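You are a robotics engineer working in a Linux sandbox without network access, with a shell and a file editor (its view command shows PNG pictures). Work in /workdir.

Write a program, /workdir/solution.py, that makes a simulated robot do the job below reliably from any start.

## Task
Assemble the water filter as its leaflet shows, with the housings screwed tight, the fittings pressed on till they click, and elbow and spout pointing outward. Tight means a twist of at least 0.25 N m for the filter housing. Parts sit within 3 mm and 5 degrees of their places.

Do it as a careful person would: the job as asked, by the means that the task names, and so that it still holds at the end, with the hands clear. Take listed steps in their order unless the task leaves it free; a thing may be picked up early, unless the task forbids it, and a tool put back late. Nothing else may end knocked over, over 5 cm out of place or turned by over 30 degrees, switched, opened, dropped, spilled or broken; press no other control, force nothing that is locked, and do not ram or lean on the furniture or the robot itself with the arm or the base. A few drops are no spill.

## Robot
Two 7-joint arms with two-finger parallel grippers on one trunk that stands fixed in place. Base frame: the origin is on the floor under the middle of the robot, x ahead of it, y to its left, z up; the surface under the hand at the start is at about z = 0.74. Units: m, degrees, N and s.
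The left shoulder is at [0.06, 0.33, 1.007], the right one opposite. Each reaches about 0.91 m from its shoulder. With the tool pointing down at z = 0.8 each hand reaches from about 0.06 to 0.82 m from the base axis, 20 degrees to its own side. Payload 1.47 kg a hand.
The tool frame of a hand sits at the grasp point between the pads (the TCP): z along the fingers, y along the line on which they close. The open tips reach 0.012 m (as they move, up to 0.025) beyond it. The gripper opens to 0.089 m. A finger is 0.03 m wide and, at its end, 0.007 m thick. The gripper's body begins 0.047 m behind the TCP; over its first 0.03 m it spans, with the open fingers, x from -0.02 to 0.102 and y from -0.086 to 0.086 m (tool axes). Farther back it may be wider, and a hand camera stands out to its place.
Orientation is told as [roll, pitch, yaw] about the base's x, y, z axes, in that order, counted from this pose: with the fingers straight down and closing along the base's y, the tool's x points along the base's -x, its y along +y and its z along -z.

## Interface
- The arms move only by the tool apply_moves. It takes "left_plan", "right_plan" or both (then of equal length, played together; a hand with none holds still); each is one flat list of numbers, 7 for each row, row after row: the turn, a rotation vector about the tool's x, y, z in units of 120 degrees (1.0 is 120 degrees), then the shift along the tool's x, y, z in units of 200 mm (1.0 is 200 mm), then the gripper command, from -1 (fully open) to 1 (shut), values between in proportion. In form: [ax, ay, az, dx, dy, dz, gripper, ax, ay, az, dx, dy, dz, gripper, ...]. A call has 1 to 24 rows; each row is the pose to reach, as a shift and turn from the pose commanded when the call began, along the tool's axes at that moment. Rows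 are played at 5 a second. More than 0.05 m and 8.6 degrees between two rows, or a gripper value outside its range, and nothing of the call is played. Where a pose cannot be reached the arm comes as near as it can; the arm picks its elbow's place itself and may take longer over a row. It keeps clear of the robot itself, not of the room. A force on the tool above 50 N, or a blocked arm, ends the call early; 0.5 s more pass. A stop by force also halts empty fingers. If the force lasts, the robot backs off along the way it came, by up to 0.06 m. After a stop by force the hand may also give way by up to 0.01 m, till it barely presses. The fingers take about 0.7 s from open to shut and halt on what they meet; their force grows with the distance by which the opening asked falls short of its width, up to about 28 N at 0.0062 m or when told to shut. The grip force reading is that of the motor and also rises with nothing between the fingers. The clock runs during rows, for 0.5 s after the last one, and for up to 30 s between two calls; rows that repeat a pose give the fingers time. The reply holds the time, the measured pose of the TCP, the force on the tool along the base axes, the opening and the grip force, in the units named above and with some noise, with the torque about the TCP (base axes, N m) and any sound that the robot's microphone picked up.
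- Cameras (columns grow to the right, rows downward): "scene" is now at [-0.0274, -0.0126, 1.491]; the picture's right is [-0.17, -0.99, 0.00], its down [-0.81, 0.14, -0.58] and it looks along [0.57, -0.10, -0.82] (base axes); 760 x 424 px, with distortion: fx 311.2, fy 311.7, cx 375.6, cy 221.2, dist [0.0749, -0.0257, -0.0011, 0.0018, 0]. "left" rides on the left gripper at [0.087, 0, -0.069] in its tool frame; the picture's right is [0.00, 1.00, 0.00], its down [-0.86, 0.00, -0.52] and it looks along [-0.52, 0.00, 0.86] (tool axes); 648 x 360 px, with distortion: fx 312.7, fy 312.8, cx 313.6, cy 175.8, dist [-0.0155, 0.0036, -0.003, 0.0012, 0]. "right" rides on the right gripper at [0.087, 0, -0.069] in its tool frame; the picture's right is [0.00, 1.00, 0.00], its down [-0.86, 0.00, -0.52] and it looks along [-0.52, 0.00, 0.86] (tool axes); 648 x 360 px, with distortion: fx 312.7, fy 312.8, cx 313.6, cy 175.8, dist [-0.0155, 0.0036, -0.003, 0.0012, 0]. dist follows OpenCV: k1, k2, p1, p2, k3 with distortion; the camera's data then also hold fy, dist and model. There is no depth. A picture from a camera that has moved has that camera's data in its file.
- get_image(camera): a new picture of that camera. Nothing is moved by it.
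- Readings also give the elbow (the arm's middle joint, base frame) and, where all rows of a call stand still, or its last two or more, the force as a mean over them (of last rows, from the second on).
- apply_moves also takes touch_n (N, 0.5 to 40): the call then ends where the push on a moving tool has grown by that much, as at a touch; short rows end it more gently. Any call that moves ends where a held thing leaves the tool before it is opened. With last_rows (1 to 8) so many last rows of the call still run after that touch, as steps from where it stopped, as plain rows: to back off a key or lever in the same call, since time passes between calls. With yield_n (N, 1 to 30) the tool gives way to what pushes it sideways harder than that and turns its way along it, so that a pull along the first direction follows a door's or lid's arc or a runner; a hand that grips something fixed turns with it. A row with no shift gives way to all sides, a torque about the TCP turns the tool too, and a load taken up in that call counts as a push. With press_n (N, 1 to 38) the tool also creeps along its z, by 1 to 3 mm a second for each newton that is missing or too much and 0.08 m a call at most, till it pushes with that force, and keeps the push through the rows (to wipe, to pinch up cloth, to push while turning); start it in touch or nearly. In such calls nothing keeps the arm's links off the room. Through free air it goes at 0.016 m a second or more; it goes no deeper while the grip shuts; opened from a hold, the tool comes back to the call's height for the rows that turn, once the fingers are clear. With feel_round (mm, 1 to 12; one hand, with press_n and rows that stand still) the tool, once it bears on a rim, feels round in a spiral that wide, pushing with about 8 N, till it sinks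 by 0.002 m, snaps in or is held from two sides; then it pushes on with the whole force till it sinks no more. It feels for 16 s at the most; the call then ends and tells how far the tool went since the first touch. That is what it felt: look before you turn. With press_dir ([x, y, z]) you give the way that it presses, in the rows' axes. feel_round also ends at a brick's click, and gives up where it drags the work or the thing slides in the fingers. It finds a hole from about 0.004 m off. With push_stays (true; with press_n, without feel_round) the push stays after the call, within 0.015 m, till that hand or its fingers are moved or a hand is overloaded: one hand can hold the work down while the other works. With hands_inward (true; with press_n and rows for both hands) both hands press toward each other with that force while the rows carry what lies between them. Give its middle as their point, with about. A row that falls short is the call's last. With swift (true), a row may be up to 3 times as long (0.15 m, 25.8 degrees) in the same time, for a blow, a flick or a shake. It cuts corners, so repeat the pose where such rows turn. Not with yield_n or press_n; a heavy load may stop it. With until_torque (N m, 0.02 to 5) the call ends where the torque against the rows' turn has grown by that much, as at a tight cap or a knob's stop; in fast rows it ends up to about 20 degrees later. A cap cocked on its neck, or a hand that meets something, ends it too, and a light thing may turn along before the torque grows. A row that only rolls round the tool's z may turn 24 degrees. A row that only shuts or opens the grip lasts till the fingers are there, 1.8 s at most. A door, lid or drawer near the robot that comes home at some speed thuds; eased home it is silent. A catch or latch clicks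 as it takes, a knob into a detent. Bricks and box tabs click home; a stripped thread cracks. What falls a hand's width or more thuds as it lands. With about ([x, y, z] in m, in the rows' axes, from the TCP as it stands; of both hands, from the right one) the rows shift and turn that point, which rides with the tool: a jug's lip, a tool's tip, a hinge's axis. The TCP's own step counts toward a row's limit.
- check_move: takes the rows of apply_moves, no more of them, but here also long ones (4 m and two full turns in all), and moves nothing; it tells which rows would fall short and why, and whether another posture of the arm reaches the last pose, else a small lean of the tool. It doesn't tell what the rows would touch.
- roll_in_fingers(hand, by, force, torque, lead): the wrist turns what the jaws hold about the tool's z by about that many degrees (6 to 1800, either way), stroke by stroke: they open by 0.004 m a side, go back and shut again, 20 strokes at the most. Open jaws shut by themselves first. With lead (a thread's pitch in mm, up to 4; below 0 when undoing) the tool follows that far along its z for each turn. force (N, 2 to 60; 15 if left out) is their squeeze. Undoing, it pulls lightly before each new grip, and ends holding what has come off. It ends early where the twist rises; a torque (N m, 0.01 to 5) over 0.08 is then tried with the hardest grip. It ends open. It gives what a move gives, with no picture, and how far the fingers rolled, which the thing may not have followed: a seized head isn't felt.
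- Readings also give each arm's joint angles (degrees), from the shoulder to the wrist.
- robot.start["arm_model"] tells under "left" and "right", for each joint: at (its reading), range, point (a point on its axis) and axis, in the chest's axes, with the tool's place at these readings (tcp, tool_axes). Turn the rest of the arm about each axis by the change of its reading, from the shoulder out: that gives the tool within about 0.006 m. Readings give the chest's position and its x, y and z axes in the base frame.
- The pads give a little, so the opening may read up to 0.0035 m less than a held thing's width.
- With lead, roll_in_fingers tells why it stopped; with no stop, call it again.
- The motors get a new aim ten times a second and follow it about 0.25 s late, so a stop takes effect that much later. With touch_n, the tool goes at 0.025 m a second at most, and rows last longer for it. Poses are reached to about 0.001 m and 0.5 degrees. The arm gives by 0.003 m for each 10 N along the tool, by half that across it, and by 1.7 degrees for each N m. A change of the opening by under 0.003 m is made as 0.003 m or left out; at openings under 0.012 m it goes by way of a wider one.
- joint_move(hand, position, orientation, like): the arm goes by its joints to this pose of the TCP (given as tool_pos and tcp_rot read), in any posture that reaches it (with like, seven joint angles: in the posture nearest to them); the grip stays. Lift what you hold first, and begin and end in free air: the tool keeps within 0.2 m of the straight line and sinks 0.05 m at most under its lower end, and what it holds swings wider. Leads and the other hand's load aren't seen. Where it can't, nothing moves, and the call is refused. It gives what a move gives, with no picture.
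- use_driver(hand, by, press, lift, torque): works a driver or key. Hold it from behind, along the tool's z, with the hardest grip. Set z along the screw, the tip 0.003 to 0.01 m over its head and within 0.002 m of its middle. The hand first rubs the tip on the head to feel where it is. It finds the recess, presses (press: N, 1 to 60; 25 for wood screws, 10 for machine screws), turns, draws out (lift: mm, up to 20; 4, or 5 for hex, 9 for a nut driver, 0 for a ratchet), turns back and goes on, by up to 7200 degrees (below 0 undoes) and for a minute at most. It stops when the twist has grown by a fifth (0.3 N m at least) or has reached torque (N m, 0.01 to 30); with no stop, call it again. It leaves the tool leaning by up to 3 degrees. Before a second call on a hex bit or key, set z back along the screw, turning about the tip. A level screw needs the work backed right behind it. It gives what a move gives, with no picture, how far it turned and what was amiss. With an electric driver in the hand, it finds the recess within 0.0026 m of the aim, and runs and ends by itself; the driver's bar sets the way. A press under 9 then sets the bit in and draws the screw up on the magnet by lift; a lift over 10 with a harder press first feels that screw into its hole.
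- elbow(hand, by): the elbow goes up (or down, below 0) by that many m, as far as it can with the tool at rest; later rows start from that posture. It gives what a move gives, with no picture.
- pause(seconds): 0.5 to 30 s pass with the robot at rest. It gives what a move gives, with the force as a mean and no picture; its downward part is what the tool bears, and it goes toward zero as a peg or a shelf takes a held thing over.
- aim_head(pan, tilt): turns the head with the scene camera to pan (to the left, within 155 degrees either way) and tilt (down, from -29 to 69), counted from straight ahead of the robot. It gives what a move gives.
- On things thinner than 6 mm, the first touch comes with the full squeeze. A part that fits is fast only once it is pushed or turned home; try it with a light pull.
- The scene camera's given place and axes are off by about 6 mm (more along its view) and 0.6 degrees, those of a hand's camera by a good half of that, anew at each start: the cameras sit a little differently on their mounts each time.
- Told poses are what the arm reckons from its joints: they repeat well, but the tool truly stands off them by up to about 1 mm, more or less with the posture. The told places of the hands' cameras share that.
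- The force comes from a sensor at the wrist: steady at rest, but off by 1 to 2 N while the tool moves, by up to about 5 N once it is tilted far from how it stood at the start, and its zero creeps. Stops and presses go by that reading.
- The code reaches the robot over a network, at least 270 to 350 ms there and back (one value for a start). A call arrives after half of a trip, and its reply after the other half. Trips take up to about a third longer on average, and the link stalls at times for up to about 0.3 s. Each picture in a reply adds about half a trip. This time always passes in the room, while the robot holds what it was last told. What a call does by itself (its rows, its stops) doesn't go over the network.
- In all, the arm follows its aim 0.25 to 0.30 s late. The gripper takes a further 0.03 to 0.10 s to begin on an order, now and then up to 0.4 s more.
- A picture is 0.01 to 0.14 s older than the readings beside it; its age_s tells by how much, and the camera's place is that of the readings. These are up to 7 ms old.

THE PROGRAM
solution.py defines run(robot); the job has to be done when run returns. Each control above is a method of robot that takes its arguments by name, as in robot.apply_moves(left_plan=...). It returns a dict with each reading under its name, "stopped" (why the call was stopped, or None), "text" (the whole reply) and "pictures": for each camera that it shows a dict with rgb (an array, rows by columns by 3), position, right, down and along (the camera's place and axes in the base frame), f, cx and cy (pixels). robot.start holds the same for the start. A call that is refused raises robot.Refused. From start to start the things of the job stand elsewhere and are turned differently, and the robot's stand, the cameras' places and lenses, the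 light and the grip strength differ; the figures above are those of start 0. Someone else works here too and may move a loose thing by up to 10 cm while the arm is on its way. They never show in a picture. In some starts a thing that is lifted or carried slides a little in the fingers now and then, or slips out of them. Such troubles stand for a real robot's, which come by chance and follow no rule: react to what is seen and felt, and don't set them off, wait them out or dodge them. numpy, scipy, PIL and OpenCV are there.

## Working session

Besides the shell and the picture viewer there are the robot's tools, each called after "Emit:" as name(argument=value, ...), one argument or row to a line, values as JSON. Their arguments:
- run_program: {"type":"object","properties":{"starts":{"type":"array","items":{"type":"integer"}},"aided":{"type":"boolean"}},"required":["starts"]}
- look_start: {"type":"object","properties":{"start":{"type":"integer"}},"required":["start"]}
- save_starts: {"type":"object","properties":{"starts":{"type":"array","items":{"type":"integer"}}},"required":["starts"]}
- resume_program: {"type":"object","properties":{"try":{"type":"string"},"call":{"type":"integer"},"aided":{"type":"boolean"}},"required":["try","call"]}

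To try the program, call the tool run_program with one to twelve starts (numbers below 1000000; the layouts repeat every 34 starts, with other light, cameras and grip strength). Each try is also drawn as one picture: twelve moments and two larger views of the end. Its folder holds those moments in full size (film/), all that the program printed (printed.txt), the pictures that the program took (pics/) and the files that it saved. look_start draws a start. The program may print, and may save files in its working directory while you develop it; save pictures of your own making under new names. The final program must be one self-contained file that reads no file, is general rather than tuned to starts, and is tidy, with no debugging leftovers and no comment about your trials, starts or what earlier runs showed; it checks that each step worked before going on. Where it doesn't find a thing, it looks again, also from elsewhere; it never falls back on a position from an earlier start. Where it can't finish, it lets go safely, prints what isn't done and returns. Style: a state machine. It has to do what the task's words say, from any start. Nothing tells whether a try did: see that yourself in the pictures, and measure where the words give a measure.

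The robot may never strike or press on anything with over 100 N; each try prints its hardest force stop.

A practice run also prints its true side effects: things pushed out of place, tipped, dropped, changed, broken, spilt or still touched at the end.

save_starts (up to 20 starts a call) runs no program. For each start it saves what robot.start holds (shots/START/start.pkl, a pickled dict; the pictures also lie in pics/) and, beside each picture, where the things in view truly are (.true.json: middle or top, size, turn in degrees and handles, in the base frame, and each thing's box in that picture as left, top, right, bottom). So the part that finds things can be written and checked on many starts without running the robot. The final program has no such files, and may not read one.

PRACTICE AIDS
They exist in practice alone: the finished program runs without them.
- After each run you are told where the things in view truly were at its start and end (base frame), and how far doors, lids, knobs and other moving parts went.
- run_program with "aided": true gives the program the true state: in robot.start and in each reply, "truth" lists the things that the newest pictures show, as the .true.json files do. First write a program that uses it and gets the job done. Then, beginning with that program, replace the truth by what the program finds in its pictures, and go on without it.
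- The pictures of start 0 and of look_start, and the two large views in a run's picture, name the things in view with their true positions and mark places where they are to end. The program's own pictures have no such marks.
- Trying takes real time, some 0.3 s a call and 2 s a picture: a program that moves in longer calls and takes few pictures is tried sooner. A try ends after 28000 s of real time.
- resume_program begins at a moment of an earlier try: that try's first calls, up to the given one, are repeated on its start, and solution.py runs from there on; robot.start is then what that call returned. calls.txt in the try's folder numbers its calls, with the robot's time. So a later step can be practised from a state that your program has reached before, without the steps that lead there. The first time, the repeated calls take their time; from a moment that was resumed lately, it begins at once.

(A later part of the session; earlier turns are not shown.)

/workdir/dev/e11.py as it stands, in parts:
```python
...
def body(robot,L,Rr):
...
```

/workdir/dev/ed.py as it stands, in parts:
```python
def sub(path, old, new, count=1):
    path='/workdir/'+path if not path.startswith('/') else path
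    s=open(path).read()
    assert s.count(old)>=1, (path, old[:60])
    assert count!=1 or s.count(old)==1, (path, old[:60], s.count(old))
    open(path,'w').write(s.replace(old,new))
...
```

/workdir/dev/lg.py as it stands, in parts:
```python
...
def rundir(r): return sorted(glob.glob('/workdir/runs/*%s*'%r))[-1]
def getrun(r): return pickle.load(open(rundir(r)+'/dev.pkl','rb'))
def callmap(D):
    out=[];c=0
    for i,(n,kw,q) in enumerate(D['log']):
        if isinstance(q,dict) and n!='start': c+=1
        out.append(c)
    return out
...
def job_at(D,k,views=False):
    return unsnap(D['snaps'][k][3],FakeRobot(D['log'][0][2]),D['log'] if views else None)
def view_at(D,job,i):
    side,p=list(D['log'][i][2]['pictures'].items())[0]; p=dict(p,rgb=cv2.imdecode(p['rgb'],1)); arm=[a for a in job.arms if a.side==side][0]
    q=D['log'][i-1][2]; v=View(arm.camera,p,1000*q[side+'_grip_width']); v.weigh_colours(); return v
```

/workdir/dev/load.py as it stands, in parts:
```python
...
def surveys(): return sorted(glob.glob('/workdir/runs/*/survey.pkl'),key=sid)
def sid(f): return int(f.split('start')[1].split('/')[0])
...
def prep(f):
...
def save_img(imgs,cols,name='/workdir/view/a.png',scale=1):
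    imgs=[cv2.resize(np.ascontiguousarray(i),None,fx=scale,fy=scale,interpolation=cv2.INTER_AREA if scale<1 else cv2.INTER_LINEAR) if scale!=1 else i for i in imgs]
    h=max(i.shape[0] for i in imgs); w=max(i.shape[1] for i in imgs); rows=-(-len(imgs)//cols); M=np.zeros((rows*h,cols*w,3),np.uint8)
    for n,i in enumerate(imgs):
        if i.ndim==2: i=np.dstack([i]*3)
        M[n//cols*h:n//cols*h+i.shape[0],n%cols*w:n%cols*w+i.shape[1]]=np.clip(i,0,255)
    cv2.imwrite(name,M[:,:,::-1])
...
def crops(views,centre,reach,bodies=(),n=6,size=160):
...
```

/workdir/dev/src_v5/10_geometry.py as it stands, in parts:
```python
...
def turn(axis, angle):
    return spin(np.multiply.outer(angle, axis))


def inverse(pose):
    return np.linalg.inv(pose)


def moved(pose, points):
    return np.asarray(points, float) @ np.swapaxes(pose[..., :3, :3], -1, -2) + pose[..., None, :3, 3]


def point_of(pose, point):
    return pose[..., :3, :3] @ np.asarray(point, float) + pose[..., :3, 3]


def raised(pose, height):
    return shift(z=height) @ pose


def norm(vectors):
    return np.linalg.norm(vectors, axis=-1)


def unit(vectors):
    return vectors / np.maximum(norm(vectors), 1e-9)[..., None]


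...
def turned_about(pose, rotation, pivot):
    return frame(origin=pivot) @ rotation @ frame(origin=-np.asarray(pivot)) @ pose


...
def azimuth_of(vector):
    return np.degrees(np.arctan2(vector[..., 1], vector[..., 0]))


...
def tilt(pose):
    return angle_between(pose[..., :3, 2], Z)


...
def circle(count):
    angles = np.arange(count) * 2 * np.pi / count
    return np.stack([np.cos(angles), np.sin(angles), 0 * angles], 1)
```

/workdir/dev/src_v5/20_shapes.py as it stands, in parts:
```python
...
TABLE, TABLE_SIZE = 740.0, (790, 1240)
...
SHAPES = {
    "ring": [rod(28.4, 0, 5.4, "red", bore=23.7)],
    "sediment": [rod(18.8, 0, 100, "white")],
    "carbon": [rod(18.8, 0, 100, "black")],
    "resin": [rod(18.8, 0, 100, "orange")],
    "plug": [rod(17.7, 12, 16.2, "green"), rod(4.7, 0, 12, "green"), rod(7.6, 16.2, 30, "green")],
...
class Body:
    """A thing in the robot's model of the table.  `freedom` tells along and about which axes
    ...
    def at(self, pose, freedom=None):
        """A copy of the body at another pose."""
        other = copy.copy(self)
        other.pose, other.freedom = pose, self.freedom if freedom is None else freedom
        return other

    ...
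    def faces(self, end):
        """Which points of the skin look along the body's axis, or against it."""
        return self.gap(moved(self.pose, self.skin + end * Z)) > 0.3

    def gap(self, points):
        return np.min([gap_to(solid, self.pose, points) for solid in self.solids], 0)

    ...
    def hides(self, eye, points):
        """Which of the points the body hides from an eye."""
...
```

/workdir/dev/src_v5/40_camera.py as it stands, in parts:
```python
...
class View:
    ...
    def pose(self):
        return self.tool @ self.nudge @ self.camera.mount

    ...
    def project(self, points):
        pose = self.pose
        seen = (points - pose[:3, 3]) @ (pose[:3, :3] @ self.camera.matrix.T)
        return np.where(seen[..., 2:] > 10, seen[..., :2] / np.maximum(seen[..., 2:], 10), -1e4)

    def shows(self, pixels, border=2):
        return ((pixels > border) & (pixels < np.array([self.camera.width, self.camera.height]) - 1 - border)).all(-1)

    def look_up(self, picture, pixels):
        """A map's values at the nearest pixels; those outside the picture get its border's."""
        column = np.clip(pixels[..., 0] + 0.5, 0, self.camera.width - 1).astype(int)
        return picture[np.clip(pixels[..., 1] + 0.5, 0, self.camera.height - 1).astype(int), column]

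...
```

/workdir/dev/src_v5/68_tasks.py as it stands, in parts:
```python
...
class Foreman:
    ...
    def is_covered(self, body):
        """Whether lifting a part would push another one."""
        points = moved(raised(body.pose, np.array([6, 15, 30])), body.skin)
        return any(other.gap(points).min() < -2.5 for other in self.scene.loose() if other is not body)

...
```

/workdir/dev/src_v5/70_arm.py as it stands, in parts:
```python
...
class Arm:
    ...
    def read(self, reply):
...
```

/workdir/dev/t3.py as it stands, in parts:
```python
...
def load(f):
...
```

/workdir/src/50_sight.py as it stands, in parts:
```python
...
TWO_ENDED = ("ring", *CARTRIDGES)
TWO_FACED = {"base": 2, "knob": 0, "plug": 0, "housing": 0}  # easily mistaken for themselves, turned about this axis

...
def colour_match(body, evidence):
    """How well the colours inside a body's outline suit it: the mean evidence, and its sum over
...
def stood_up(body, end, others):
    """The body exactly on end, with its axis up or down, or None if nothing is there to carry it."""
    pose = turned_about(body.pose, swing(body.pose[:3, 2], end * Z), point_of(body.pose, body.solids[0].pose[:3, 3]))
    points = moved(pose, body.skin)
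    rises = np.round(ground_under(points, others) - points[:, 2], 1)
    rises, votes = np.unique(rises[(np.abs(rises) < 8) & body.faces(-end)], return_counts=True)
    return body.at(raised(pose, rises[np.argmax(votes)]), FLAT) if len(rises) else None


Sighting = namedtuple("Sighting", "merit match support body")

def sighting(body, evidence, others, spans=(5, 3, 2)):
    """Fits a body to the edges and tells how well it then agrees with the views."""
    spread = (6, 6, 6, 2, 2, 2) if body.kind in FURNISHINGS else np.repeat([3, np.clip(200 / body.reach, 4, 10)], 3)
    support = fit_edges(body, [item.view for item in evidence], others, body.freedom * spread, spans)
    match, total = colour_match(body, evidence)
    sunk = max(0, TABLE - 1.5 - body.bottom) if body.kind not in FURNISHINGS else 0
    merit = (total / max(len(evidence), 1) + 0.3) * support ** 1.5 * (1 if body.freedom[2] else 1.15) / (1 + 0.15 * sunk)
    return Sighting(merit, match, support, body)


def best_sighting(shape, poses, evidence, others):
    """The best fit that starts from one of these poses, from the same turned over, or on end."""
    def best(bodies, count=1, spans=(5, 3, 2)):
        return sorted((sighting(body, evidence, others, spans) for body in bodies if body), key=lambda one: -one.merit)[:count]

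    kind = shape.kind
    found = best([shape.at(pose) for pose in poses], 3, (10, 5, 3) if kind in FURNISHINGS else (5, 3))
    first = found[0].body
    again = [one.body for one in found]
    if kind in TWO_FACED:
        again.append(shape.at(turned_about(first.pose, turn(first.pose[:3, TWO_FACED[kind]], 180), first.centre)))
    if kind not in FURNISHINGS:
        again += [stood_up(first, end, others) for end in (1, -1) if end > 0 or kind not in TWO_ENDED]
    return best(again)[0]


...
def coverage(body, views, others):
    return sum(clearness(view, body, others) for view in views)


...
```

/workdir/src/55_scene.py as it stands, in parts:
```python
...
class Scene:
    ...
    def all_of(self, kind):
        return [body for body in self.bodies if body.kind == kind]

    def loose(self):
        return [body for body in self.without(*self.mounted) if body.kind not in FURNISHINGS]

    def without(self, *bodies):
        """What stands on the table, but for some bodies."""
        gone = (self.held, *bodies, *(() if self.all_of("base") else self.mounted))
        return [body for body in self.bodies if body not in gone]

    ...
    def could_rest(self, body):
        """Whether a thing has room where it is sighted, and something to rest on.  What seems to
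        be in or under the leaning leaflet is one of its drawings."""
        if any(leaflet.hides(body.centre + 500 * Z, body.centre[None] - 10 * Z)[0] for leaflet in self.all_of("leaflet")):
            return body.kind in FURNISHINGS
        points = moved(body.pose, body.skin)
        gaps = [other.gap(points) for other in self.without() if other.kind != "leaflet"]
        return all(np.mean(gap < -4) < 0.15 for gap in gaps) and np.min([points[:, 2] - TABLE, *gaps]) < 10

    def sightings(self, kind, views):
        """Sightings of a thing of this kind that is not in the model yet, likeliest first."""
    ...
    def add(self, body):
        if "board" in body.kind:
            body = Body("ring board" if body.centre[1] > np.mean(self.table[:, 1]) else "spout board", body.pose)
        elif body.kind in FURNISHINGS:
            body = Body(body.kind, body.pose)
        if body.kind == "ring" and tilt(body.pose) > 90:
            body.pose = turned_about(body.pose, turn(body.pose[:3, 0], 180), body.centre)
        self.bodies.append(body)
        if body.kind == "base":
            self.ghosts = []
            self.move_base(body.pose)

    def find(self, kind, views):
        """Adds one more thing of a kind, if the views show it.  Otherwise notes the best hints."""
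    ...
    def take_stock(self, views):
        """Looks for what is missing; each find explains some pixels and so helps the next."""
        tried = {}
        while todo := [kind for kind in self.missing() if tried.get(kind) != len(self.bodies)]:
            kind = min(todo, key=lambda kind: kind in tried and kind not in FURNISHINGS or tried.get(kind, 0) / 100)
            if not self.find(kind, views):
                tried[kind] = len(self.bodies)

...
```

```bash
cd /workdir; cat > /tmp/a.py <<'E'
exec(open('/workdir/dev/lg.py').read())
D=getrun('026_start90')
cm=callmap(D)
job=job_at(D,1,False)
g=job.scene.all_of('knob')[0]
j0=job_at(D,1,True)
ims=crops(j0.views,g.centre,24,[],6,200)
L=open(rundir('026_start90')+'/trace.txt').read().split('\n')
import re
for k,(name,call,nlog,_) in enumerate(D['snaps']):
    if name in('grasp','decide') and k>100:
        j=job_at(D,k)
        if j.task and j.task.body.kind=='knob' and D['log'][nlog-1][0]=='get_image' and len(ims)<18:
            v=view_at(D,j,nlog-1); ims+=crops([v],j.task.body.centre,24,[],1,200); print(k,name,call)
for i in range(len(cm)):
    pass
save_img(ims,6)
print(SHAPES['knob'])
E
python /tmp/a.py; sed -n 386,445p runs/026_start90/trace.txt | cut -c1-200
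```

```text
164 grasp 552
170 decide 567
172 grasp 573
190 decide 623
192 decide 623
194 grasp 629
212 decide 676
214 decide 676
216 grasp 681
234 decide 731
236 decide 731
238 grasp 735
[Solid(pose=array([[ 1.,  0.,  0.,  0.],
       [ 0.,  1.,  0.,  0.],
       [ 0.,  0.,  1., 12.],
       [ 0.,  0.,  0.,  1.]]), half=array([13.7, 13.7, 12. ]), is_round=True, bore=0.0, colour='blue'), Solid(pose=array([[ 1.,  0.,  0.,  0.],
       [ 0.,  1.,  0.,  0.],
       [ 0.,  0.,  1., -0.],
       [ 0.,  0.,  0.,  1.]]), half=array([4.5, 4.5, 0.1]), is_round=True, bore=0.0, colour='black')]
  1179 s call 546 snap 160 decide 
  1179 s call 546 snap 161 inspect 
  1179 s call 546 snap 162 decide 
     cpu 22 s
== right knob ASIDE [ 514.  -500.3  753.7] tilt 90 cost 1.1 lean 2/0 w28 at [ 558.5 -452.3  756.5] tilt 92
  1179 s call 546 snap 163 reach 
     confirm knob True sup 0.69 match 0.75 [ 0.4 -1.  -0.1] [ 0.4  0.1 -0.9] truth-est [ 0.1 -0.7 -2.4] tilt 90/92
  1211 s call 552 snap 164 grasp 
  1222 s call 556 snap 165 carry  w 27.5
  1226 s call 558 snap 166 align 
     held sup 0.69 0.68  [-0.1  0.3  0.4] [-0.  -0.1 -0. ] truth-est [-0.6 -0.7 -1.5] tilt 92/90 log 561
  1230 s call 562 snap 167 insert 
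     ! 563 apply_moves {'touch_n': 4} ['stopped in row 13 (right hand): the force on the tool changed by as much as was asked']
  1234 s call 563 snap 168 release height 2.4 F [-0.1 -0.1  0.6] w 27.5
  1237 s call 565 snap 169 check 
     confirm knob True sup 0.61 match 0.79 [0.5 1.3 0. ] [ 0.1 -0.   1.9] truth-est [-0.5 -1.3  0.3] tilt 90/90
  1238 s call 567 snap 170 decide 
== right knob step 13 cost 7.7 lean 30/60 w28 at [ 520.5 -488.7  753.7] tilt 90
  1238 s call 567 snap 171 reach 
     confirm knob True sup 0.89 match 0.85 [-1.7 -2.2  0.4] [ 0.6 -0.4 -2.1] truth-est [ 1.2  0.9 -0.1] tilt 90/89
  1255 s call 573 snap 172 grasp 
  1266 s call 577 snap 173 carry  w 27.2
     route room 35 3
  1276 s call 580 snap 174 align 
     held sup 0.78 0.84 SLID [ 0.9  0.2 -2.8] [-0.  -0.9  0. ] truth-est [ 0.5 -1.  -1. ] tilt 179/1 log 583
     base sup 0.73 [-2.4  0.8 -0.9] [-0.05, -0.11, 0.32] truth-est [ 2.6 -1.9  0. ] tilt 0/0
     held sup 0.82 0.84  [-0.2 -0.1 -0.4] [0. 0. 0.] truth-est [ 0.5 -0.9 -0.8] tilt 179/0 log 586
     base sup 0.74 [ 0.1 -0.4 -1.2] [0.06, -0.06, 0.19] truth-est [ 2.8 -1.9  0. ] tilt 0/0
     held sup 0.86 0.86  [ 0.1 -0.1 -0.3] [ 0.  -0.2  0. ] truth-est [ 0.2 -1.3 -0.4] tilt 180/0 log 590
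     base sup 0.72 [ 1.8 -0.3 -0.4] [0.09, 0.12, -0.47] truth-est [ 0.7 -1.3  0. ] tilt 0/0
  1290 s call 591 snap 175 insert 
     ! 592 apply_moves {'touch_n': 4} ['stopped in row 6 (right hand): the force on the tool changed by as much as was asked']
     ! 593 apply_moves {'press_n': 10, 'feel_round': 4} ['the right tool went since the first touch: [0.0005, 0.001, -0.0001]']
     {'press_n': 10, 'feel_round': 4} turned 0 moved [0.7 1.3 0.1] F [-0.4  0.8  7.8] Tz -0.04 w 27.2
While in 'insert': the knob stops 15 mm over its place
  1309 s call 593 snap 176 recover 
  1313 s call 595 snap 177 decide 
  1313 s call 595 snap 178 replan 
== right knob step 13 cost 3.8 lean -/61 w28 at [465.8 -28.7 807.4] tilt 0
  1313 s call 595 snap 179 carry  w 27.2
  1314 s call 596 snap 180 align 
     held sup 0.86 0.83  [ 0.  -0.1 -0.2] [-0.  0. -0.] truth-est [ 0.4 -1.2 -1.1] tilt 180/0 log 599
     base sup 0.63 [-0.5 -0.9 -2.1] [-0.13, 0.07, -0.12] truth-est [ 1.3 -0.7  0. ] tilt 0/0
     held sup 0.84 0.85  [ 0.2 -0.  -0.2] [0.  0.1 0. ] truth-est [ 0.3 -0.8 -0.7] tilt 180/0 log 602
     base sup 0.73 [-0.9  0.2 -1.2] [0.05, -0.08, 0.61] truth-est [ 2.7 -1.7  0. ] tilt 0/0
     held sup 0.88 0.85  [ 0.2 -0.1 -0.3] [0. 0. 0.] truth-est [ 0.2 -1.3 -1. ] tilt 180/0 log 606
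     base sup 0.78 [ 2.1  0.1 -0.3] [0.05, 0.15, -0.73] truth-est [ 0.2 -1.2  0. ] tilt 0/0
  1328 s call 607 snap 181 insert 
     ! 608 apply_moves {'touch_n': 4} ['stopped in row 7 (right hand): the force on the tool changed by as much as was asked']
     ! 609 apply_moves {'press_n': 10, 'feel_round': 6} ['the right tool went since the first touch: [-0.0061, 0.001, -0.0002]']
     {'press_n': 10, 'feel_round': 6} turned 0 moved [-6.2  1.1 -0.3] F [-0.2  0.6  7.8] Tz -0.03 w 27.2
While in 'insert': the knob stops 15 mm over its place
  1348 s call 609 snap 182 recover 
  1351 s call 611 snap 183 decide 
  1351 s call 611 snap 184 replan 
== right knob ASIDE [ 520.  -490.   740.1] tilt 0 cost 3.2 lean -/61 w28 at [465.8 -28.7 807. ] tilt 0
  1351 s call 611 snap 185 carry  w 27.2
     route room 35 3
  1360 s call 614 snap 186 align 
     held sup 0.84 0.85  [0.6 0.1 0.2] [-0.   0.5 -0. ] truth-est [ 0.3 -0.9 -0.3] tilt 180/0 log 617
```

View /workdir/view/a.png

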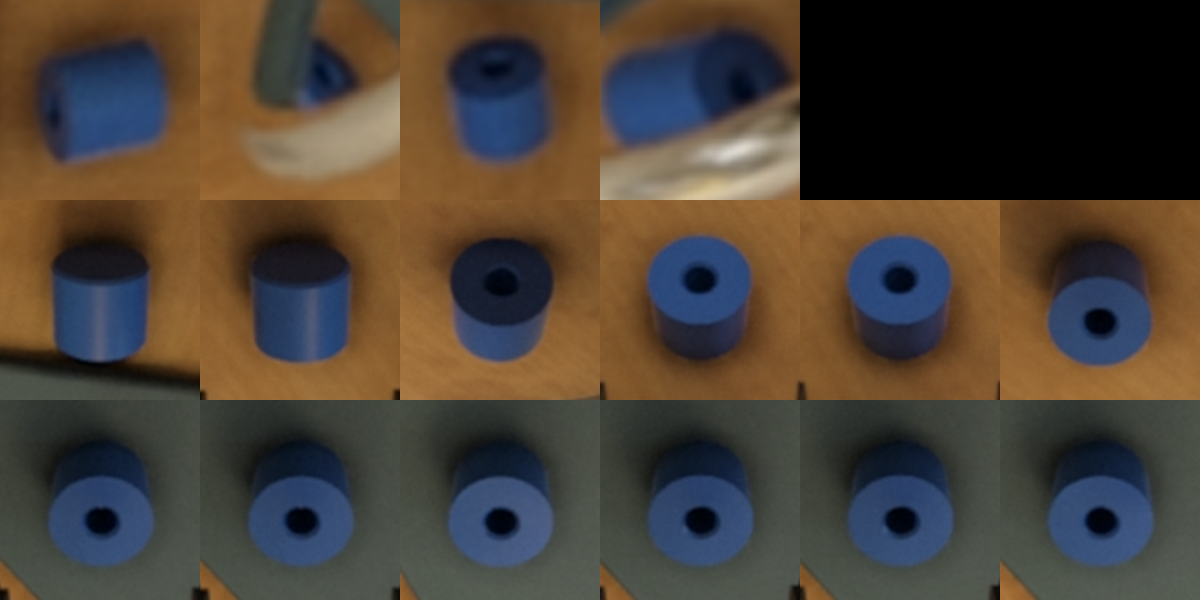

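```bash
cd /workdir; cp -r src dev/src_v6; cat /tmp/t3a.txt /tmp/t3b.txt | cut -c1-900; sed -n 1,200p src/40_camera.py | sed -n 60,130p
```

```text
still missing ['sediment']
  DIAG sediment seat [575.8 145.2 776. ] [548, 701]
     place left {(37, 15): 0.2, (37, 30): 0.6, (37, 45): 1.3, (37, 60): 2.4, (37, 75): 3.9, (37, 0): 0.0}
     place right {(37, 15): 0.4, (37, 30): 0.8, (37, 45): 1.7, (37, 60): 3.5, (37, 75): 3.9, (37, 0): 2.3}
64 + ring:l3.3/0/0 + ring:l3.2/0/0 + ring:l3.2/0/0 resi:l0.9/0/0 carb:l1.0/0/0 sedi:XXX + + plug:l2.6/0/0 + + plug:l3.8/14/15 + + plug:l4.4/38/0 + + hous:r6.2/13/74[1.1/0/180] +++ ++ hous:r6.2/14/74[1.1/0/180] ++ + >>hous:r1.8/10/15^89(12s) ++ ++ hous:r4.8/59/30[1.0/0/180] ++ ++ knob:r3.3/14/14 ++ gaug:r1.9/0/0 + ++ >>elbo:r5.6/5/0^89(19s) + ++ >>elbo:r7.0/59/30^0(7s) ++ elbo:l2.8/14/14 spou:r1.2/0/0(7s) 92s
  DIAG housing seat [ 491.1 -145.8  787. ] [642, 468]
     place left {(56, 75): 10.9, (56, 60): 6.2, (56, 45): 5.7, (56, 30): 0.8, (56, 15): 0.3, (56, 0): 0.7, (52, 60): 4.1, (52, 45): 3.4, (52, 75): 15.2}
     place right {(56, 75): 6.7, (56, 60): 5.3, (56, 45): 4.4, (56, 30): 0.7, (56, 15): 0.2, (56, 0): 0.1, (52, 60): 2.6, (52, 45): 1.6, (52, 75): 4.0}
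    body [ 515.3 -563.6  768.4] tilt 90 covered True [1002, 511] near [('spout board', 53), ('elbow', 38)]
      pick left {}
      pick right {(56, 75): 0.6, (56, 90): 1.8, (56, 105): 3.7, (56, 135): 0.7, (52, 135): 0.4, (52, 120): 0.8, (52, 60): 0.2, (52, 75): 0.2, (52, 90): 0.2, (52, 150): 1.1, (52, 105): 4.5}
66 + ring:r3.2/0/0 + ring:l3.3/0/0 + ring:l3.4/0/0 + + sedi:l1.2/14/14 + + carb:l4.2/44/45 + resi:l0.9/0/0 + plug:r2.1/0/0 + plug:l2.7/0/0 + plug:l2.2/0/0 + room20 hous:r5.6/43/45[1.1/0/180] + + hous:r4.2/59/30[1.1/0/180] hous:XXX + ++ gaug:r1.6/0/0 + ++ knob:r3.1/14/14 ++ ++ >>elbo:r7.8/30/59^0(5s) + elbo:l1.9/14/14 ++ spou:r1.0/0/0 31s
still missing ['elbow']
  DIAG elbow seat [539.6 114.8 776. ] [525, 653]
     place left {(20, 15): 0.5, (20, 45): 1.6, (20, 60): 3.0, (20, 0): 2.1, (20, 30): 1.1, (44, 45): 1.9, (44, 60): 5.0, (44, 30): 4.5}
     place right {(20, 15): 4.3, (20, 0): 2.2, (44, 45): 2.8, (44, 60): 3.8, (44, 30): 2.0}
59 + ring:l3.2/0/0 + ring:l3.6/0/0 + ring:l3.1/0/0 + + carb:l4.9/45/45 + ++ resi:l1.2/14/14 + + sedi:l1.3/15/14(4s) + + plug:l2.1/0/0 + + plug:l3.9/15/14 + + plug:l2.0/0/0 + hous:r5.7/29/59[1.1/0/180](6s) + + hous:r1.3/14/14[1.1/0/180](6s) + + >>hous:r19.0/40/59^0(11s) + ++ hous:r1.8/14/14[1.1/0/180] + ++ knob:r1.8/0/0 + + gaug:r2.7/29/30 + spou:r1.5/0/0(9s) elbo:XXX 63s
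        for name in ("wood", "teal"):
            offsets = tints[::3, ::3].reshape(-1, 3) - COLOURS[name][0]
            gains.append(offsets[(norm(offsets[:, :2]) < 0.08) & (np.abs(offsets[:, 2]) < 0.6)])
        gains = np.vstack([gains[0], gains[1][::4], np.zeros((100, 3))])
        tints -= np.median(gains, 0).astype(np.float32)
        for name, (mean, spread) in COLOURS.items():
            distance = np.sum(((tints - np.float32(mean)) / np.float32(spread)) ** 2, -1)
            self.likeness[name] = (-5.5 * np.log1p(distance / 8) - np.sum(np.log(spread))).astype(np.float16)
        self.likeliest = np.max([np.float32(likeness) for likeness in self.likeness.values()], 0)

    @property
    def pose(self):
        return self.tool @ self.nudge @ self.camera.mount

    @property
    def eye(self):
        return self.pose[:3, 3]

    def project(self, points):
        pose = self.pose
        seen = (points - pose[:3, 3]) @ (pose[:3, :3] @ self.camera.matrix.T)
        return np.where(seen[..., 2:] > 10, seen[..., :2] / np.maximum(seen[..., 2:], 10), -1e4)

    def shows(self, pixels, border=2):
        return ((pixels > border) & (pixels < np.array([self.camera.width, self.camera.height]) - 1 - border)).all(-1)

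    def look_up(self, picture, pixels):
        """A map's values at the nearest pixels; those outside the picture get its border's."""
        column = np.clip(pixels[..., 0] + 0.5, 0, self.camera.width - 1).astype(int)
        return picture[np.clip(pixels[..., 1] + 0.5, 0, self.camera.height - 1).astype(int), column]

    def paint(self, picture, points, value, grow=0):
        """Fills the convex outline of some points."""
        depth = (points - self.eye) @ self.pose[:3, 2]
        if (depth > 20).sum() > 2:
            hull = cv2.convexHull(np.clip(self.project(points[depth > 20]), -9000, 9000).astype(np.float32))
            cv2.fillConvexPoly(picture, np.int32(hull * 16), value, shift=4)
            if grow:
                cv2.polylines(picture, [np.int32(hull * 16)], True, value, 2 * grow, shift=4)

    def bearings(self, pixels):
        return np.c_[pixels, np.ones(len(pixels))] @ inverse(self.camera.matrix).T


def crossing(eye_a, ray_a, eye_b, ray_b):
    """Where pairs of rays meet, and the angle in radians by which they miss each other."""
    ray_a, ray_b, between = unit(ray_a), unit(ray_b), eye_b - eye_a
    normal = np.cross(ray_a, ray_b)
    size = norm(normal) + 1e-9
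    far_a, far_b = (np.sum(np.cross(between, ray) * normal, -1) / size ** 2 for ray in (ray_b, ray_a))
    points = (eye_a + ray_a * far_a[:, None] + eye_b + ray_b * far_b[:, None]) / 2
    return points, np.sum(between * normal, -1) / size / np.hypot(far_a, far_b)


def feature_pairs(views):
    """Features found in two views: the views' numbers and the two bearings."""
    sift, matcher, features, pairs = cv2.SIFT_create(1500, contrastThreshold=0.015), cv2.BFMatcher(), [], []
    for view in views:
        spots, looks = sift.detectAndCompute(cv2.cvtColor(view.rgb, cv2.COLOR_RGB2GRAY), None)
        features.append((view.bearings(np.reshape([spot.pt for spot in spots], (-1, 2)) - 0.25), looks))
    for (i, (ways_a, looks_a)), (j, (ways_b, looks_b)) in itertools.combinations(enumerate(features), 2):
        if min(len(ways_a), len(ways_b)) > 2 and norm(views[i].eye - views[j].eye) > 40:
            pairs += [(i, j, *ways_a[best.queryIdx], *ways_b[best.trainIdx])
                      for best, second in matcher.knnMatch(looks_a, looks_b, 2) if best.distance < 0.75 * second.distance]
    return np.reshape(pairs, (-1, 8))


def place_mount(camera, views):
    """Finds where a camera really sits on the hand, from where its views show the open fingers."""
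    view, brightness = views[0], np.median([view.smooth.sum(2) for view in views], 0)
    edges = np.linspace(*FINGER_EDGES.swapaxes(0, 1), 10, axis=1) + (0, view.opening / 2, tip_depth(view.opening))
```

```bash
cd /workdir; cat > /tmp/a.py <<'E'
exec(open('/workdir/dev/t3.py').read().split("if __name__")[0])
f=[f for f in surveys() if sid(f)==66][0]
sc,arms=load(f)
s,cams,views=prep(f)
H=[b for b in sc.all_of('housing') if norm(b.centre-(515,-563,768))<20][0]; E=sc.all_of('elbow')[0]
print(H.centre,E.centre,tilt(E.pose),[t for t in s['truth'] if 'elbow' in t['name']])
for a,b in((H,E),(E,H)):
    for h in (0,6,15,30): print(a.kind,h,b.gap(moved(raised(a.pose,h),a.skin)).min())
save_img(crops(views,H.centre,70,[],4,300)+crops(views,H.centre,70,[H,E],4,300),4)
E
python /tmp/a.py; ls runs | grep -E "start(66|100|32)$"
```

```text
[ 515.3 -563.6  768.4] [ 544. -615.  749.] 89.99999999999999 [{'name': 'inlet elbow', 'centre': [0.544, -0.615, 0.749], 'size': [0.044, 0.02, 0.032], 'yaw': -59.0, 'tilt': 90, 'foot_top_z': [0.738, 0.761]}]
housing 0 -6.323164301685263
housing 6 -3.1042362218456585
housing 15 3.951445430092074
housing 30 16.98630358089474
elbow 0 -6.317371507516164
elbow 6 -8.602868465321606
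elbow 15 -8.640157288554828
elbow 30 -8.675340303857327
022_start66
```

View /workdir/view/a.png

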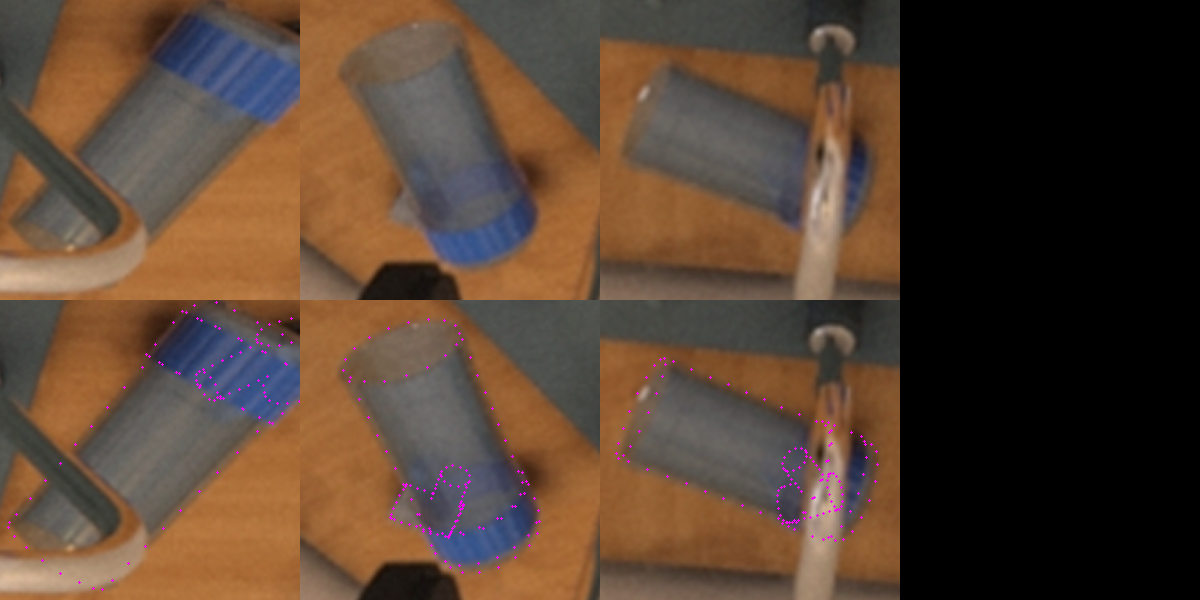

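```bash
cd /workdir; cat > /tmp/e.py <<'E'
exec(open('/workdir/dev/ed.py').read())
sub('src/50_sight.py','''TWO_FACED = {"base": 2, "knob": 0, "plug": 0, "housing": 0}''','''TWO_FACED = {"base": 2, "plug": 0, "housing": 0}''')
sub('src/50_sight.py','''(np.abs(rises) < 8) & body.faces(-end)''','''(np.abs(rises) < 16) & body.faces(-end)''')
sub('src/50_sight.py','''Sighting = namedtuple(''','''def turned_over(body, axis=0):
    """A body's pose after half a turn about one of its axes through its middle."""
    return turned_about(body.pose, turn(body.pose[:3, axis], 180), body.centre)


def socket_vote(knob, view, others):
    """The knob's ends differ only in the dark socket.  Over 0 if the end that a view shows is as
    the knob's pose has it, under 0 if it is the other one."""
    eye = point_of(inverse(knob.pose), view.eye) - knob.middle
    end = np.sign(eye[2])
    points = moved(knob.pose, knob.middle + 12.5 * end * Z + np.vstack([2 * circle(8), 9 * circle(16)]))
    pixels = view.project(points)
    if not view.shows(pixels).all() or any(other.hides(view.eye, points).any() for other in (view.fingers, *others)):
        return 0.0
    blue = view.look_up(view.rgb[..., 2], pixels)
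    darkness = np.clip(blue[:8].min() / (np.median(blue[8:]) + 1) - 0.7, -0.2, 0.2)
    return end * darkness * max(abs(unit(eye)[2]) - 0.25, 0) * (400 / norm(eye)) ** 2


Sighting = namedtuple(''')
sub('src/50_sight.py','''    match, total = colour_match(body, evidence)
    sunk''','''    if body.kind == "knob" and sum(socket_vote(body, item.view, others) for item in evidence) < -0.01:
        body.pose = turned_over(body)
    match, total = colour_match(body, evidence)
    sunk''')
sub('src/50_sight.py','''shape.at(turned_about(first.pose, turn(first.pose[:3, TWO_FACED[kind]], 180), first.centre))''','''shape.at(turned_over(first, TWO_FACED[kind]))''')
sub('src/55_scene.py','''            body.pose = turned_about(body.pose, turn(body.pose[:3, 0], 180), body.centre)''','''            body.pose = turned_over(body)''')
sub('src/55_scene.py','''and np.min([points[:, 2] - TABLE, *gaps]) < 10''','''and -8 < body.bottom - TABLE and np.min([points[:, 2] - TABLE, *gaps]) < 10''')
sub('src/68_tasks.py','''        points = moved(raised(body.pose, np.array([6, 15, 30])), body.skin)
        return any(other.gap(points).min() < -2.5 for other in self.scene.loose() if other is not body)''','''        points = moved(raised(body.pose, np.array([0, 6, 15, 30])), body.skin)
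        gaps = [other.gap(points).min(1) for other in self.scene.loose() if other is not body]
        return any(gap[1:].min() < min(-2.5, gap[0] - 1) for gap in gaps)''')
E
python /tmp/e.py; grep -n "def gap" -A8 src/20_shapes.py; grep -n "def bottom" -A3 src/20_shapes.py
cat > /tmp/a.py <<'E'
exec(open('/workdir/dev/load.py').read())
for f in surveys()[int(sys.argv[1])::2]:
    s,cams,views=prep(f); d=pickle.load(open(f[:-4]+'_found.pkl','rb'))
    B=[Body(k,p,freedom=fr) for k,p,fr in d['bodies']]
    for b in B:
        if b.kind=='knob':
            o=[x for x in B if x is not b]
            t=[t for t in s['truth'] if 'knob' in t['name']]
            print(sid(f),'tilt %.0f'%tilt(b.pose),t and (t[0]['tilt'],t[0]['yaw']),'az %.0f'%azimuth_of(b.pose[:3,2]),[round(x,2) for v in views if (x:=socket_vote(b,v,o))],flush=True)
E
export OMP_NUM_THREADS=1 OPENBLAS_NUM_THREADS=1; python /tmp/a.py 0 > /tmp/o0 & python /tmp/a.py 1 >/tmp/o1; wait; cat /tmp/o0 /tmp/o1 | sed 's/np.float64//g'
```

```text
19:def gap_to(solid, pose, points):
20-    """Signed distances of points from a solid that belongs to a body at this pose."""
21-    place = pose @ solid.pose
22-    local = np.abs((points - place[:3, 3]) @ place[:3, :3])
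23-    if solid.is_round:
24-        radial = np.hypot(local[..., 0], local[..., 1])
25-        sides = [np.maximum(radial - solid.half[0], solid.bore - radial) if solid.bore else radial - solid.half[0],
26-                 local[..., 2] - solid.half[2]]
27-    else:
--
169:    def gap(self, points):
170-        return np.min([gap_to(solid, self.pose, points) for solid in self.solids], 0)
171-
172-    def ball_gaps(self, balls, far):
173-        """The gap to each of an array of balls; those that are surely far off count as `far`."""
174-        boxed = np.abs((balls[..., :3] - self.centre) @ self.pose[:3, :3]) - self.half
175-        near = (boxed < (balls[..., 3:] + far)).all(-1)
176-        gaps = np.full(near.shape, float(far))
177-        gaps[near] = np.minimum(self.gap(balls[near][:, :3]) - balls[near][:, 3], far)
162:    def bottom(self):
163-        return moved(self.pose, self.skin)[:, 2].min()
164-
165-    def faces(self, end):
34 tilt 0 (0, -90.0) az -92 [(0.08), (0.09), (0.06), (0.08)]
36 tilt 0 (0, 147.0) az -57 [(0.06), (0.12), (0.14), (0.16), (0.16)]
38 tilt 0 (0, -158.0) az -19 [(0.1), (0.04), (0.03), (0.05), (0.09), (0.07), (0.11)]
40 tilt 0 (0, -85.0) az -96 [(0.15), (0.02), (0.16), (0.13), (0.1), (0.12)]
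42 tilt 0 (0, -37.0) az 16 [(0.02), (0.04), (0.02), (0.03), (0.06), (0.14), (0.11), (0.15)]
44 tilt 0 (0, -63.0) az -106 [(0.04), (0.08), (0.02), (0.05), (0.07), (0.08), (0.13)]
46 tilt 0 (0, -51.0) az -36 [(0.05), (0.1), (0.02), (0.04), (0.09), (0.09), (0.12)]
48 tilt 0 (0, -93.0) az -44 [(0.1), (0.03), (0.02), (0.05), (0.08), (0.07), (0.11)]
50 tilt 0 (0, -47.0) az 98 [(0.11), (0.07), (0.05), (0.09), (0.04), (0.03), (0.06)]
52 tilt 0 (0, -79.0) az 97 [(0.06), (0.1), (0.06)]
54 tilt 0 (0, 74.0) az 95 [(0.11), (0.14), (0.12), (0.12), (0.15)]
56 tilt 91 (90, -167.0) az 103 [(-0.05), (-0.0)]
58 tilt 0 (0, -6.0) az -69 [(0.1), (0.12), (0.14), (0.16), (0.17)]
60 tilt 0 (0, -148.0) az -71 [(0.02), (0.07), (0.02), (0.1), (0.18), (0.16), (0.12), (0.16)]
62 tilt 0 (0, -91.0) az 103 [(0.02), (0.04), (0.01), (0.03), (0.09), (0.08), (0.11)]
64 tilt 0 (0, 25.0) az 176 [(0.04), (0.03), (0.05), (0.04), (0.05), (0.09)]
66 tilt 0 (0, 159.0) az 41 [(0.05), (0.03), (0.03)]
69 tilt 0 (0, 36.0) az -29 [(0.07), (0.11), (0.03), (0.02), (0.04), (0.07), (0.06), (0.1)]
35 tilt 0 (0, 36.0) az -81 [(0.06), (0.17), (0.03), (0.02), (0.04), (0.07), (0.06), (0.09)]
37 tilt 0 (0, -130.0) az 20 [(0.17), (0.03), (0.02), (0.04), (0.07), (0.06), (0.09)]
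39 tilt 0 (0, -131.0) az -113 [(0.13), (0.13), (0.07), (0.06)]
41 tilt 0 (0, -43.0) az -56 [(0.16), (0.02), (0.03), (0.09), (0.09)]
43 tilt 0 (0, -99.0) az -81 [(0.15), (0.02), (0.03), (0.16), (0.09), (0.09)]
47 tilt 0 (0, 112.0) az 97 [(0.14), (0.01), (0.02), (0.16), (0.13), (0.1), (0.12)]
49 tilt 3 (0, -75.0) az 42 [(0.13), (0.06), (0.06)]
51 tilt 0 (0, -13.0) az -138 [(0.04), (0.11), (0.03), (0.08), (0.11), (0.07), (0.12)]
53 tilt 0 (0, -84.0) az -67 [(0.06), (0.12), (0.1)]
55 tilt 0 (0, -47.0) az 24 [(0.2), (0.1), (0.07), (0.09)]
57 tilt 0 (0, -75.0) az 155 [(0.16), (0.01), (0.11), (0.06), (0.08)]
59 tilt 0 (0, 122.0) az -133 [(0.12), (0.16)]
61 tilt 0 (0, -44.0) az -175 [(0.04), (0.21), (0.03), (0.02), (0.04), (0.08), (0.08), (0.11)]
63 tilt 0 (0, 61.0) az 116 [(0.08), (0.05), (0.08)]
65 tilt 0 (0, -151.0) az -97 [(0.05), (0.14), (0.04), (0.03), (0.06), (0.06), (0.05), (0.08)]
67 tilt 1 (0, -126.0) az 83 [(0.08), (0.1), (0.11)]
```

```bash
cd /workdir; cat > /tmp/a.py <<'E'
exec(open('/workdir/dev/lg.py').read())
D=getrun('026_start90')
for k,(name,call,nlog,_) in enumerate(D['snaps']):
    if name in('grasp','decide','insert') and 160<k<215:
        j=job_at(D,k)
        if j.task and j.task.body.kind=='knob':
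            i=[i for i in range(nlog) if D['log'][i][0]=='get_image'][-1]
            v=view_at(D,j,i); print(k,name,call,socket_vote(j.task.body,v,j.scene.without(j.task.body)))
j=job_at(D,1,True); b=j.scene.all_of('knob')[0]; print(azimuth_of(b.pose[:3,2]),[socket_vote(b,v,j.scene.without(b)) for v in j.views]); j.scene.bodies.remove(b); j.scene.take_stock(j.views); print(azimuth_of(j.scene.all_of('knob')[0].pose[:3,2]))
D=getrun('026_start93')
for k in (163,165,167,169,171,175,177,184,186,188,190,194,200,210,213):
    j=job_at(D,k,True)
    for g in j.scene.all_of('gauge'): j.scene.bodies.remove(g)
    if not j.views: continue
    r=j.scene.find('gauge',j.views)
    print(k,len(j.views),r,(j.scene.bodies[-1].centre,tilt(j.scene.bodies[-1].pose)) if r else np.ravel(j.scene.hints['gauge']))
    if not r:
        for f in j.scene.sightings('gauge',j.views):
            if norm(f.body.centre-(645,-331,765))<40: print('    ',f.body.centre,'tilt %.0f sup %.2f match %.2f merit %.2f'%(tilt(f.body.pose),f.support,f.match,f.merit),j.scene.could_rest(f.body),coverage(f.body,j.views,j.scene.without()))
E
python /tmp/a.py
```

```text
164 grasp 552 -0.2614200151044358
167 insert 562 -0.9395349051735616
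170 decide 567 -0.24071778591066784
172 grasp 573 -0.625748330261036
175 insert 591 -1.3927797251980654
177 decide 595 -1.3927797251980654
181 insert 607 -1.3922957925067156
183 decide 611 -1.3922957925067156
187 insert 618 -1.4006724188908188
190 decide 623 -0.6383829715759473
192 decide 623 -0.6383829715759473
194 grasp 629 -0.6790153110182293
197 insert 645 -1.0317899769881642
199 decide 649 -1.0317899769881642
203 insert 658 -1.0339977187111458
205 decide 662 -1.0339977187111458
209 insert 671 -1.030452982215585
212 decide 676 -0.6914499220580278
214 decide 676 -0.6914499220580278
103.69682461793944 [0.0, 0.0, 0.0, 0.0, 0.0, 0.0, 0.0, 0.0, np.float64(-0.05450474643146985), np.float64(0.00027155068423291985), 0.0, 0.0]
-76.61038551378819
163 3 False [ 634.3 -335.4  756.5  635.2 -338.   756.5  644.  -332.1  764.9]
     [ 635.2 -338.   756.5] tilt 54 sup 0.57 match 0.49 merit 0.54 True 3.432076495694418
     [ 634.3 -335.4  756.5] tilt 54 sup 0.63 match 0.52 merit 0.65 True 3.650272285628105
     [ 644.  -332.1  764.9] tilt 180 sup 0.54 match 0.47 merit 0.55 True 4.104996596515356
165 6 False [ 689.7  519.3  748.3  678.5  486.   756.5  644.  -332.2  764.9  646.4 -335.5  772.8]
     [ 644.  -332.2  764.9] tilt 180 sup 0.55 match 0.38 merit 0.50 True 7.3395345752834595
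     [ 646.4 -335.5  772.8] tilt 160 sup 0.44 match 0.44 merit 0.31 True 6.90395722711191
167 9 False [ 644.  -332.2  764.9  646.4 -335.5  772.8]
     [ 644.  -332.2  764.9] tilt 180 sup 0.55 match 0.38 merit 0.50 True 7.3395345752834595
     [ 646.4 -335.5  772.8] tilt 160 sup 0.44 match 0.44 merit 0.31 True 6.90395722711191
169 12 False [ 958.1  324.9  784.3  907.7  244.1  801.   941.6  297.5  789.9  643.7 -332.3  764.8  648.8 -340.5  757.3]
     [ 648.8 -340.5  757.3] tilt 50 sup 0.44 match 0.46 merit 0.37 True 9.468496022921054
     [ 643.7 -332.3  764.8] tilt 180 sup 0.53 match 0.47 merit 0.56 True 10.006692980295576
171 12 False [ 958.1  324.9  784.3  907.7  244.1  801.   941.6  297.5  789.9  643.7 -332.3  764.8  648.8 -340.5  757.3]
     [ 648.8 -340.5  757.3] tilt 50 sup 0.44 match 0.46 merit 0.37 True 9.468496022921054
     [ 643.7 -332.3  764.8] tilt 180 sup 0.53 match 0.47 merit 0.56 True 10.006692980295576
175 18 False [ 643.8 -332.2  764.9]
     [ 643.8 -332.2  764.9] tilt 180 sup 0.53 match 0.47 merit 0.55 True 11.544452609370017
177 21 False [ 643.5 -332.3  764.9]
     [ 643.5 -332.3  764.9] tilt 180 sup 0.54 match 0.47 merit 0.56 True 13.43572441047921
184 6 False [ 638.4 -343.8  759.3  643.4 -341.3  758.2]
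     [ 643.4 -341.3  758.2] tilt 48 sup 0.45 match 0.45 merit 0.32 True 6.401536930024003
     [ 659.2 -330.1  764.8] tilt 180 sup 0.25 match 0.22 merit 0.11 True 5.678895134812706
     [ 638.4 -343.8  759.3] tilt 71 sup 0.56 match 0.36 merit 0.38 True 7.061412655103045
186 9 False [ 644.3 -332.3  745.2  643.9 -332.2  764.8  636.  -343.7  757.6]
     [ 644.3 -332.3  745.2] tilt 1 sup 0.73 match 0.45 merit 0.28 False 4.090686172492153
     [ 636.  -343.7  757.6] tilt 71 sup 0.52 match 0.21 merit 0.27 True 9.00024322260271
     [ 643.9 -332.2  764.8] tilt 180 sup 0.57 match 0.37 merit 0.56 True 8.917508546282038
188 12 False [ 644.6 -343.2  767.7  636.  -343.7  757.6]
     [ 644.6 -343.2  767.7] tilt 98 sup 0.46 match 0.41 merit 0.32 True 9.241681272470094
     [ 636.  -343.7  757.6] tilt 71 sup 0.52 match 0.21 merit 0.27 True 9.5575421667306
190 15 False [ 644.1 -332.2  764.8  643.9 -332.   764.9  636.  -343.7  757.6 1039.7 -516.8  754.7]
     [ 644.1 -332.2  764.8] tilt 180 sup 0.57 match 0.42 merit 0.53 True 11.284676200923744
     [ 636.  -343.7  757.6] tilt 71 sup 0.52 match 0.21 merit 0.27 True 11.146760606761578
     [ 643.9 -332.   764.9] tilt 180 sup 0.58 match 0.36 merit 0.60 True 11.288193198090198
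194 18 False [ 645.  -343.6  768.   636.  -343.7  757.6 1039.7 -516.8  754.7]
     [ 645.  -343.6  768. ] tilt 99 sup 0.46 match 0.40 merit 0.31 True 10.997458295938227
     [ 636.  -343.7  757.6] tilt 71 sup 0.52 match 0.21 merit 0.27 True 11.483295331595809
200 24 False [ 642.7 -339.8  758.3 1001.1  174.9  758.5  636.  -343.7  757.6]
     [ 642.7 -339.8  758.3] tilt 45 sup 0.44 match 0.47 merit 0.32 True 11.867921359902034
     [ 636.  -343.7  757.6] tilt 71 sup 0.52 match 0.21 merit 0.27 True 11.742546750053517
210 24 False [ 644.3 -331.9  745.2  643.9 -332.2  764.8]
     [ 643.9 -332.2  764.8] tilt 180 sup 0.53 match 0.24 merit 0.41 True 7.0366774114388
     [ 644.3 -331.9  745.2] tilt 2 sup 0.80 match 0.42 merit 0.31 False 3.200512339226006
213 24 False [ 643.9 -332.3  745. ]
     [ 643.9 -332.3  745. ] tilt 1 sup 0.80 match 0.51 merit 0.38 False 4.54566051805596
```

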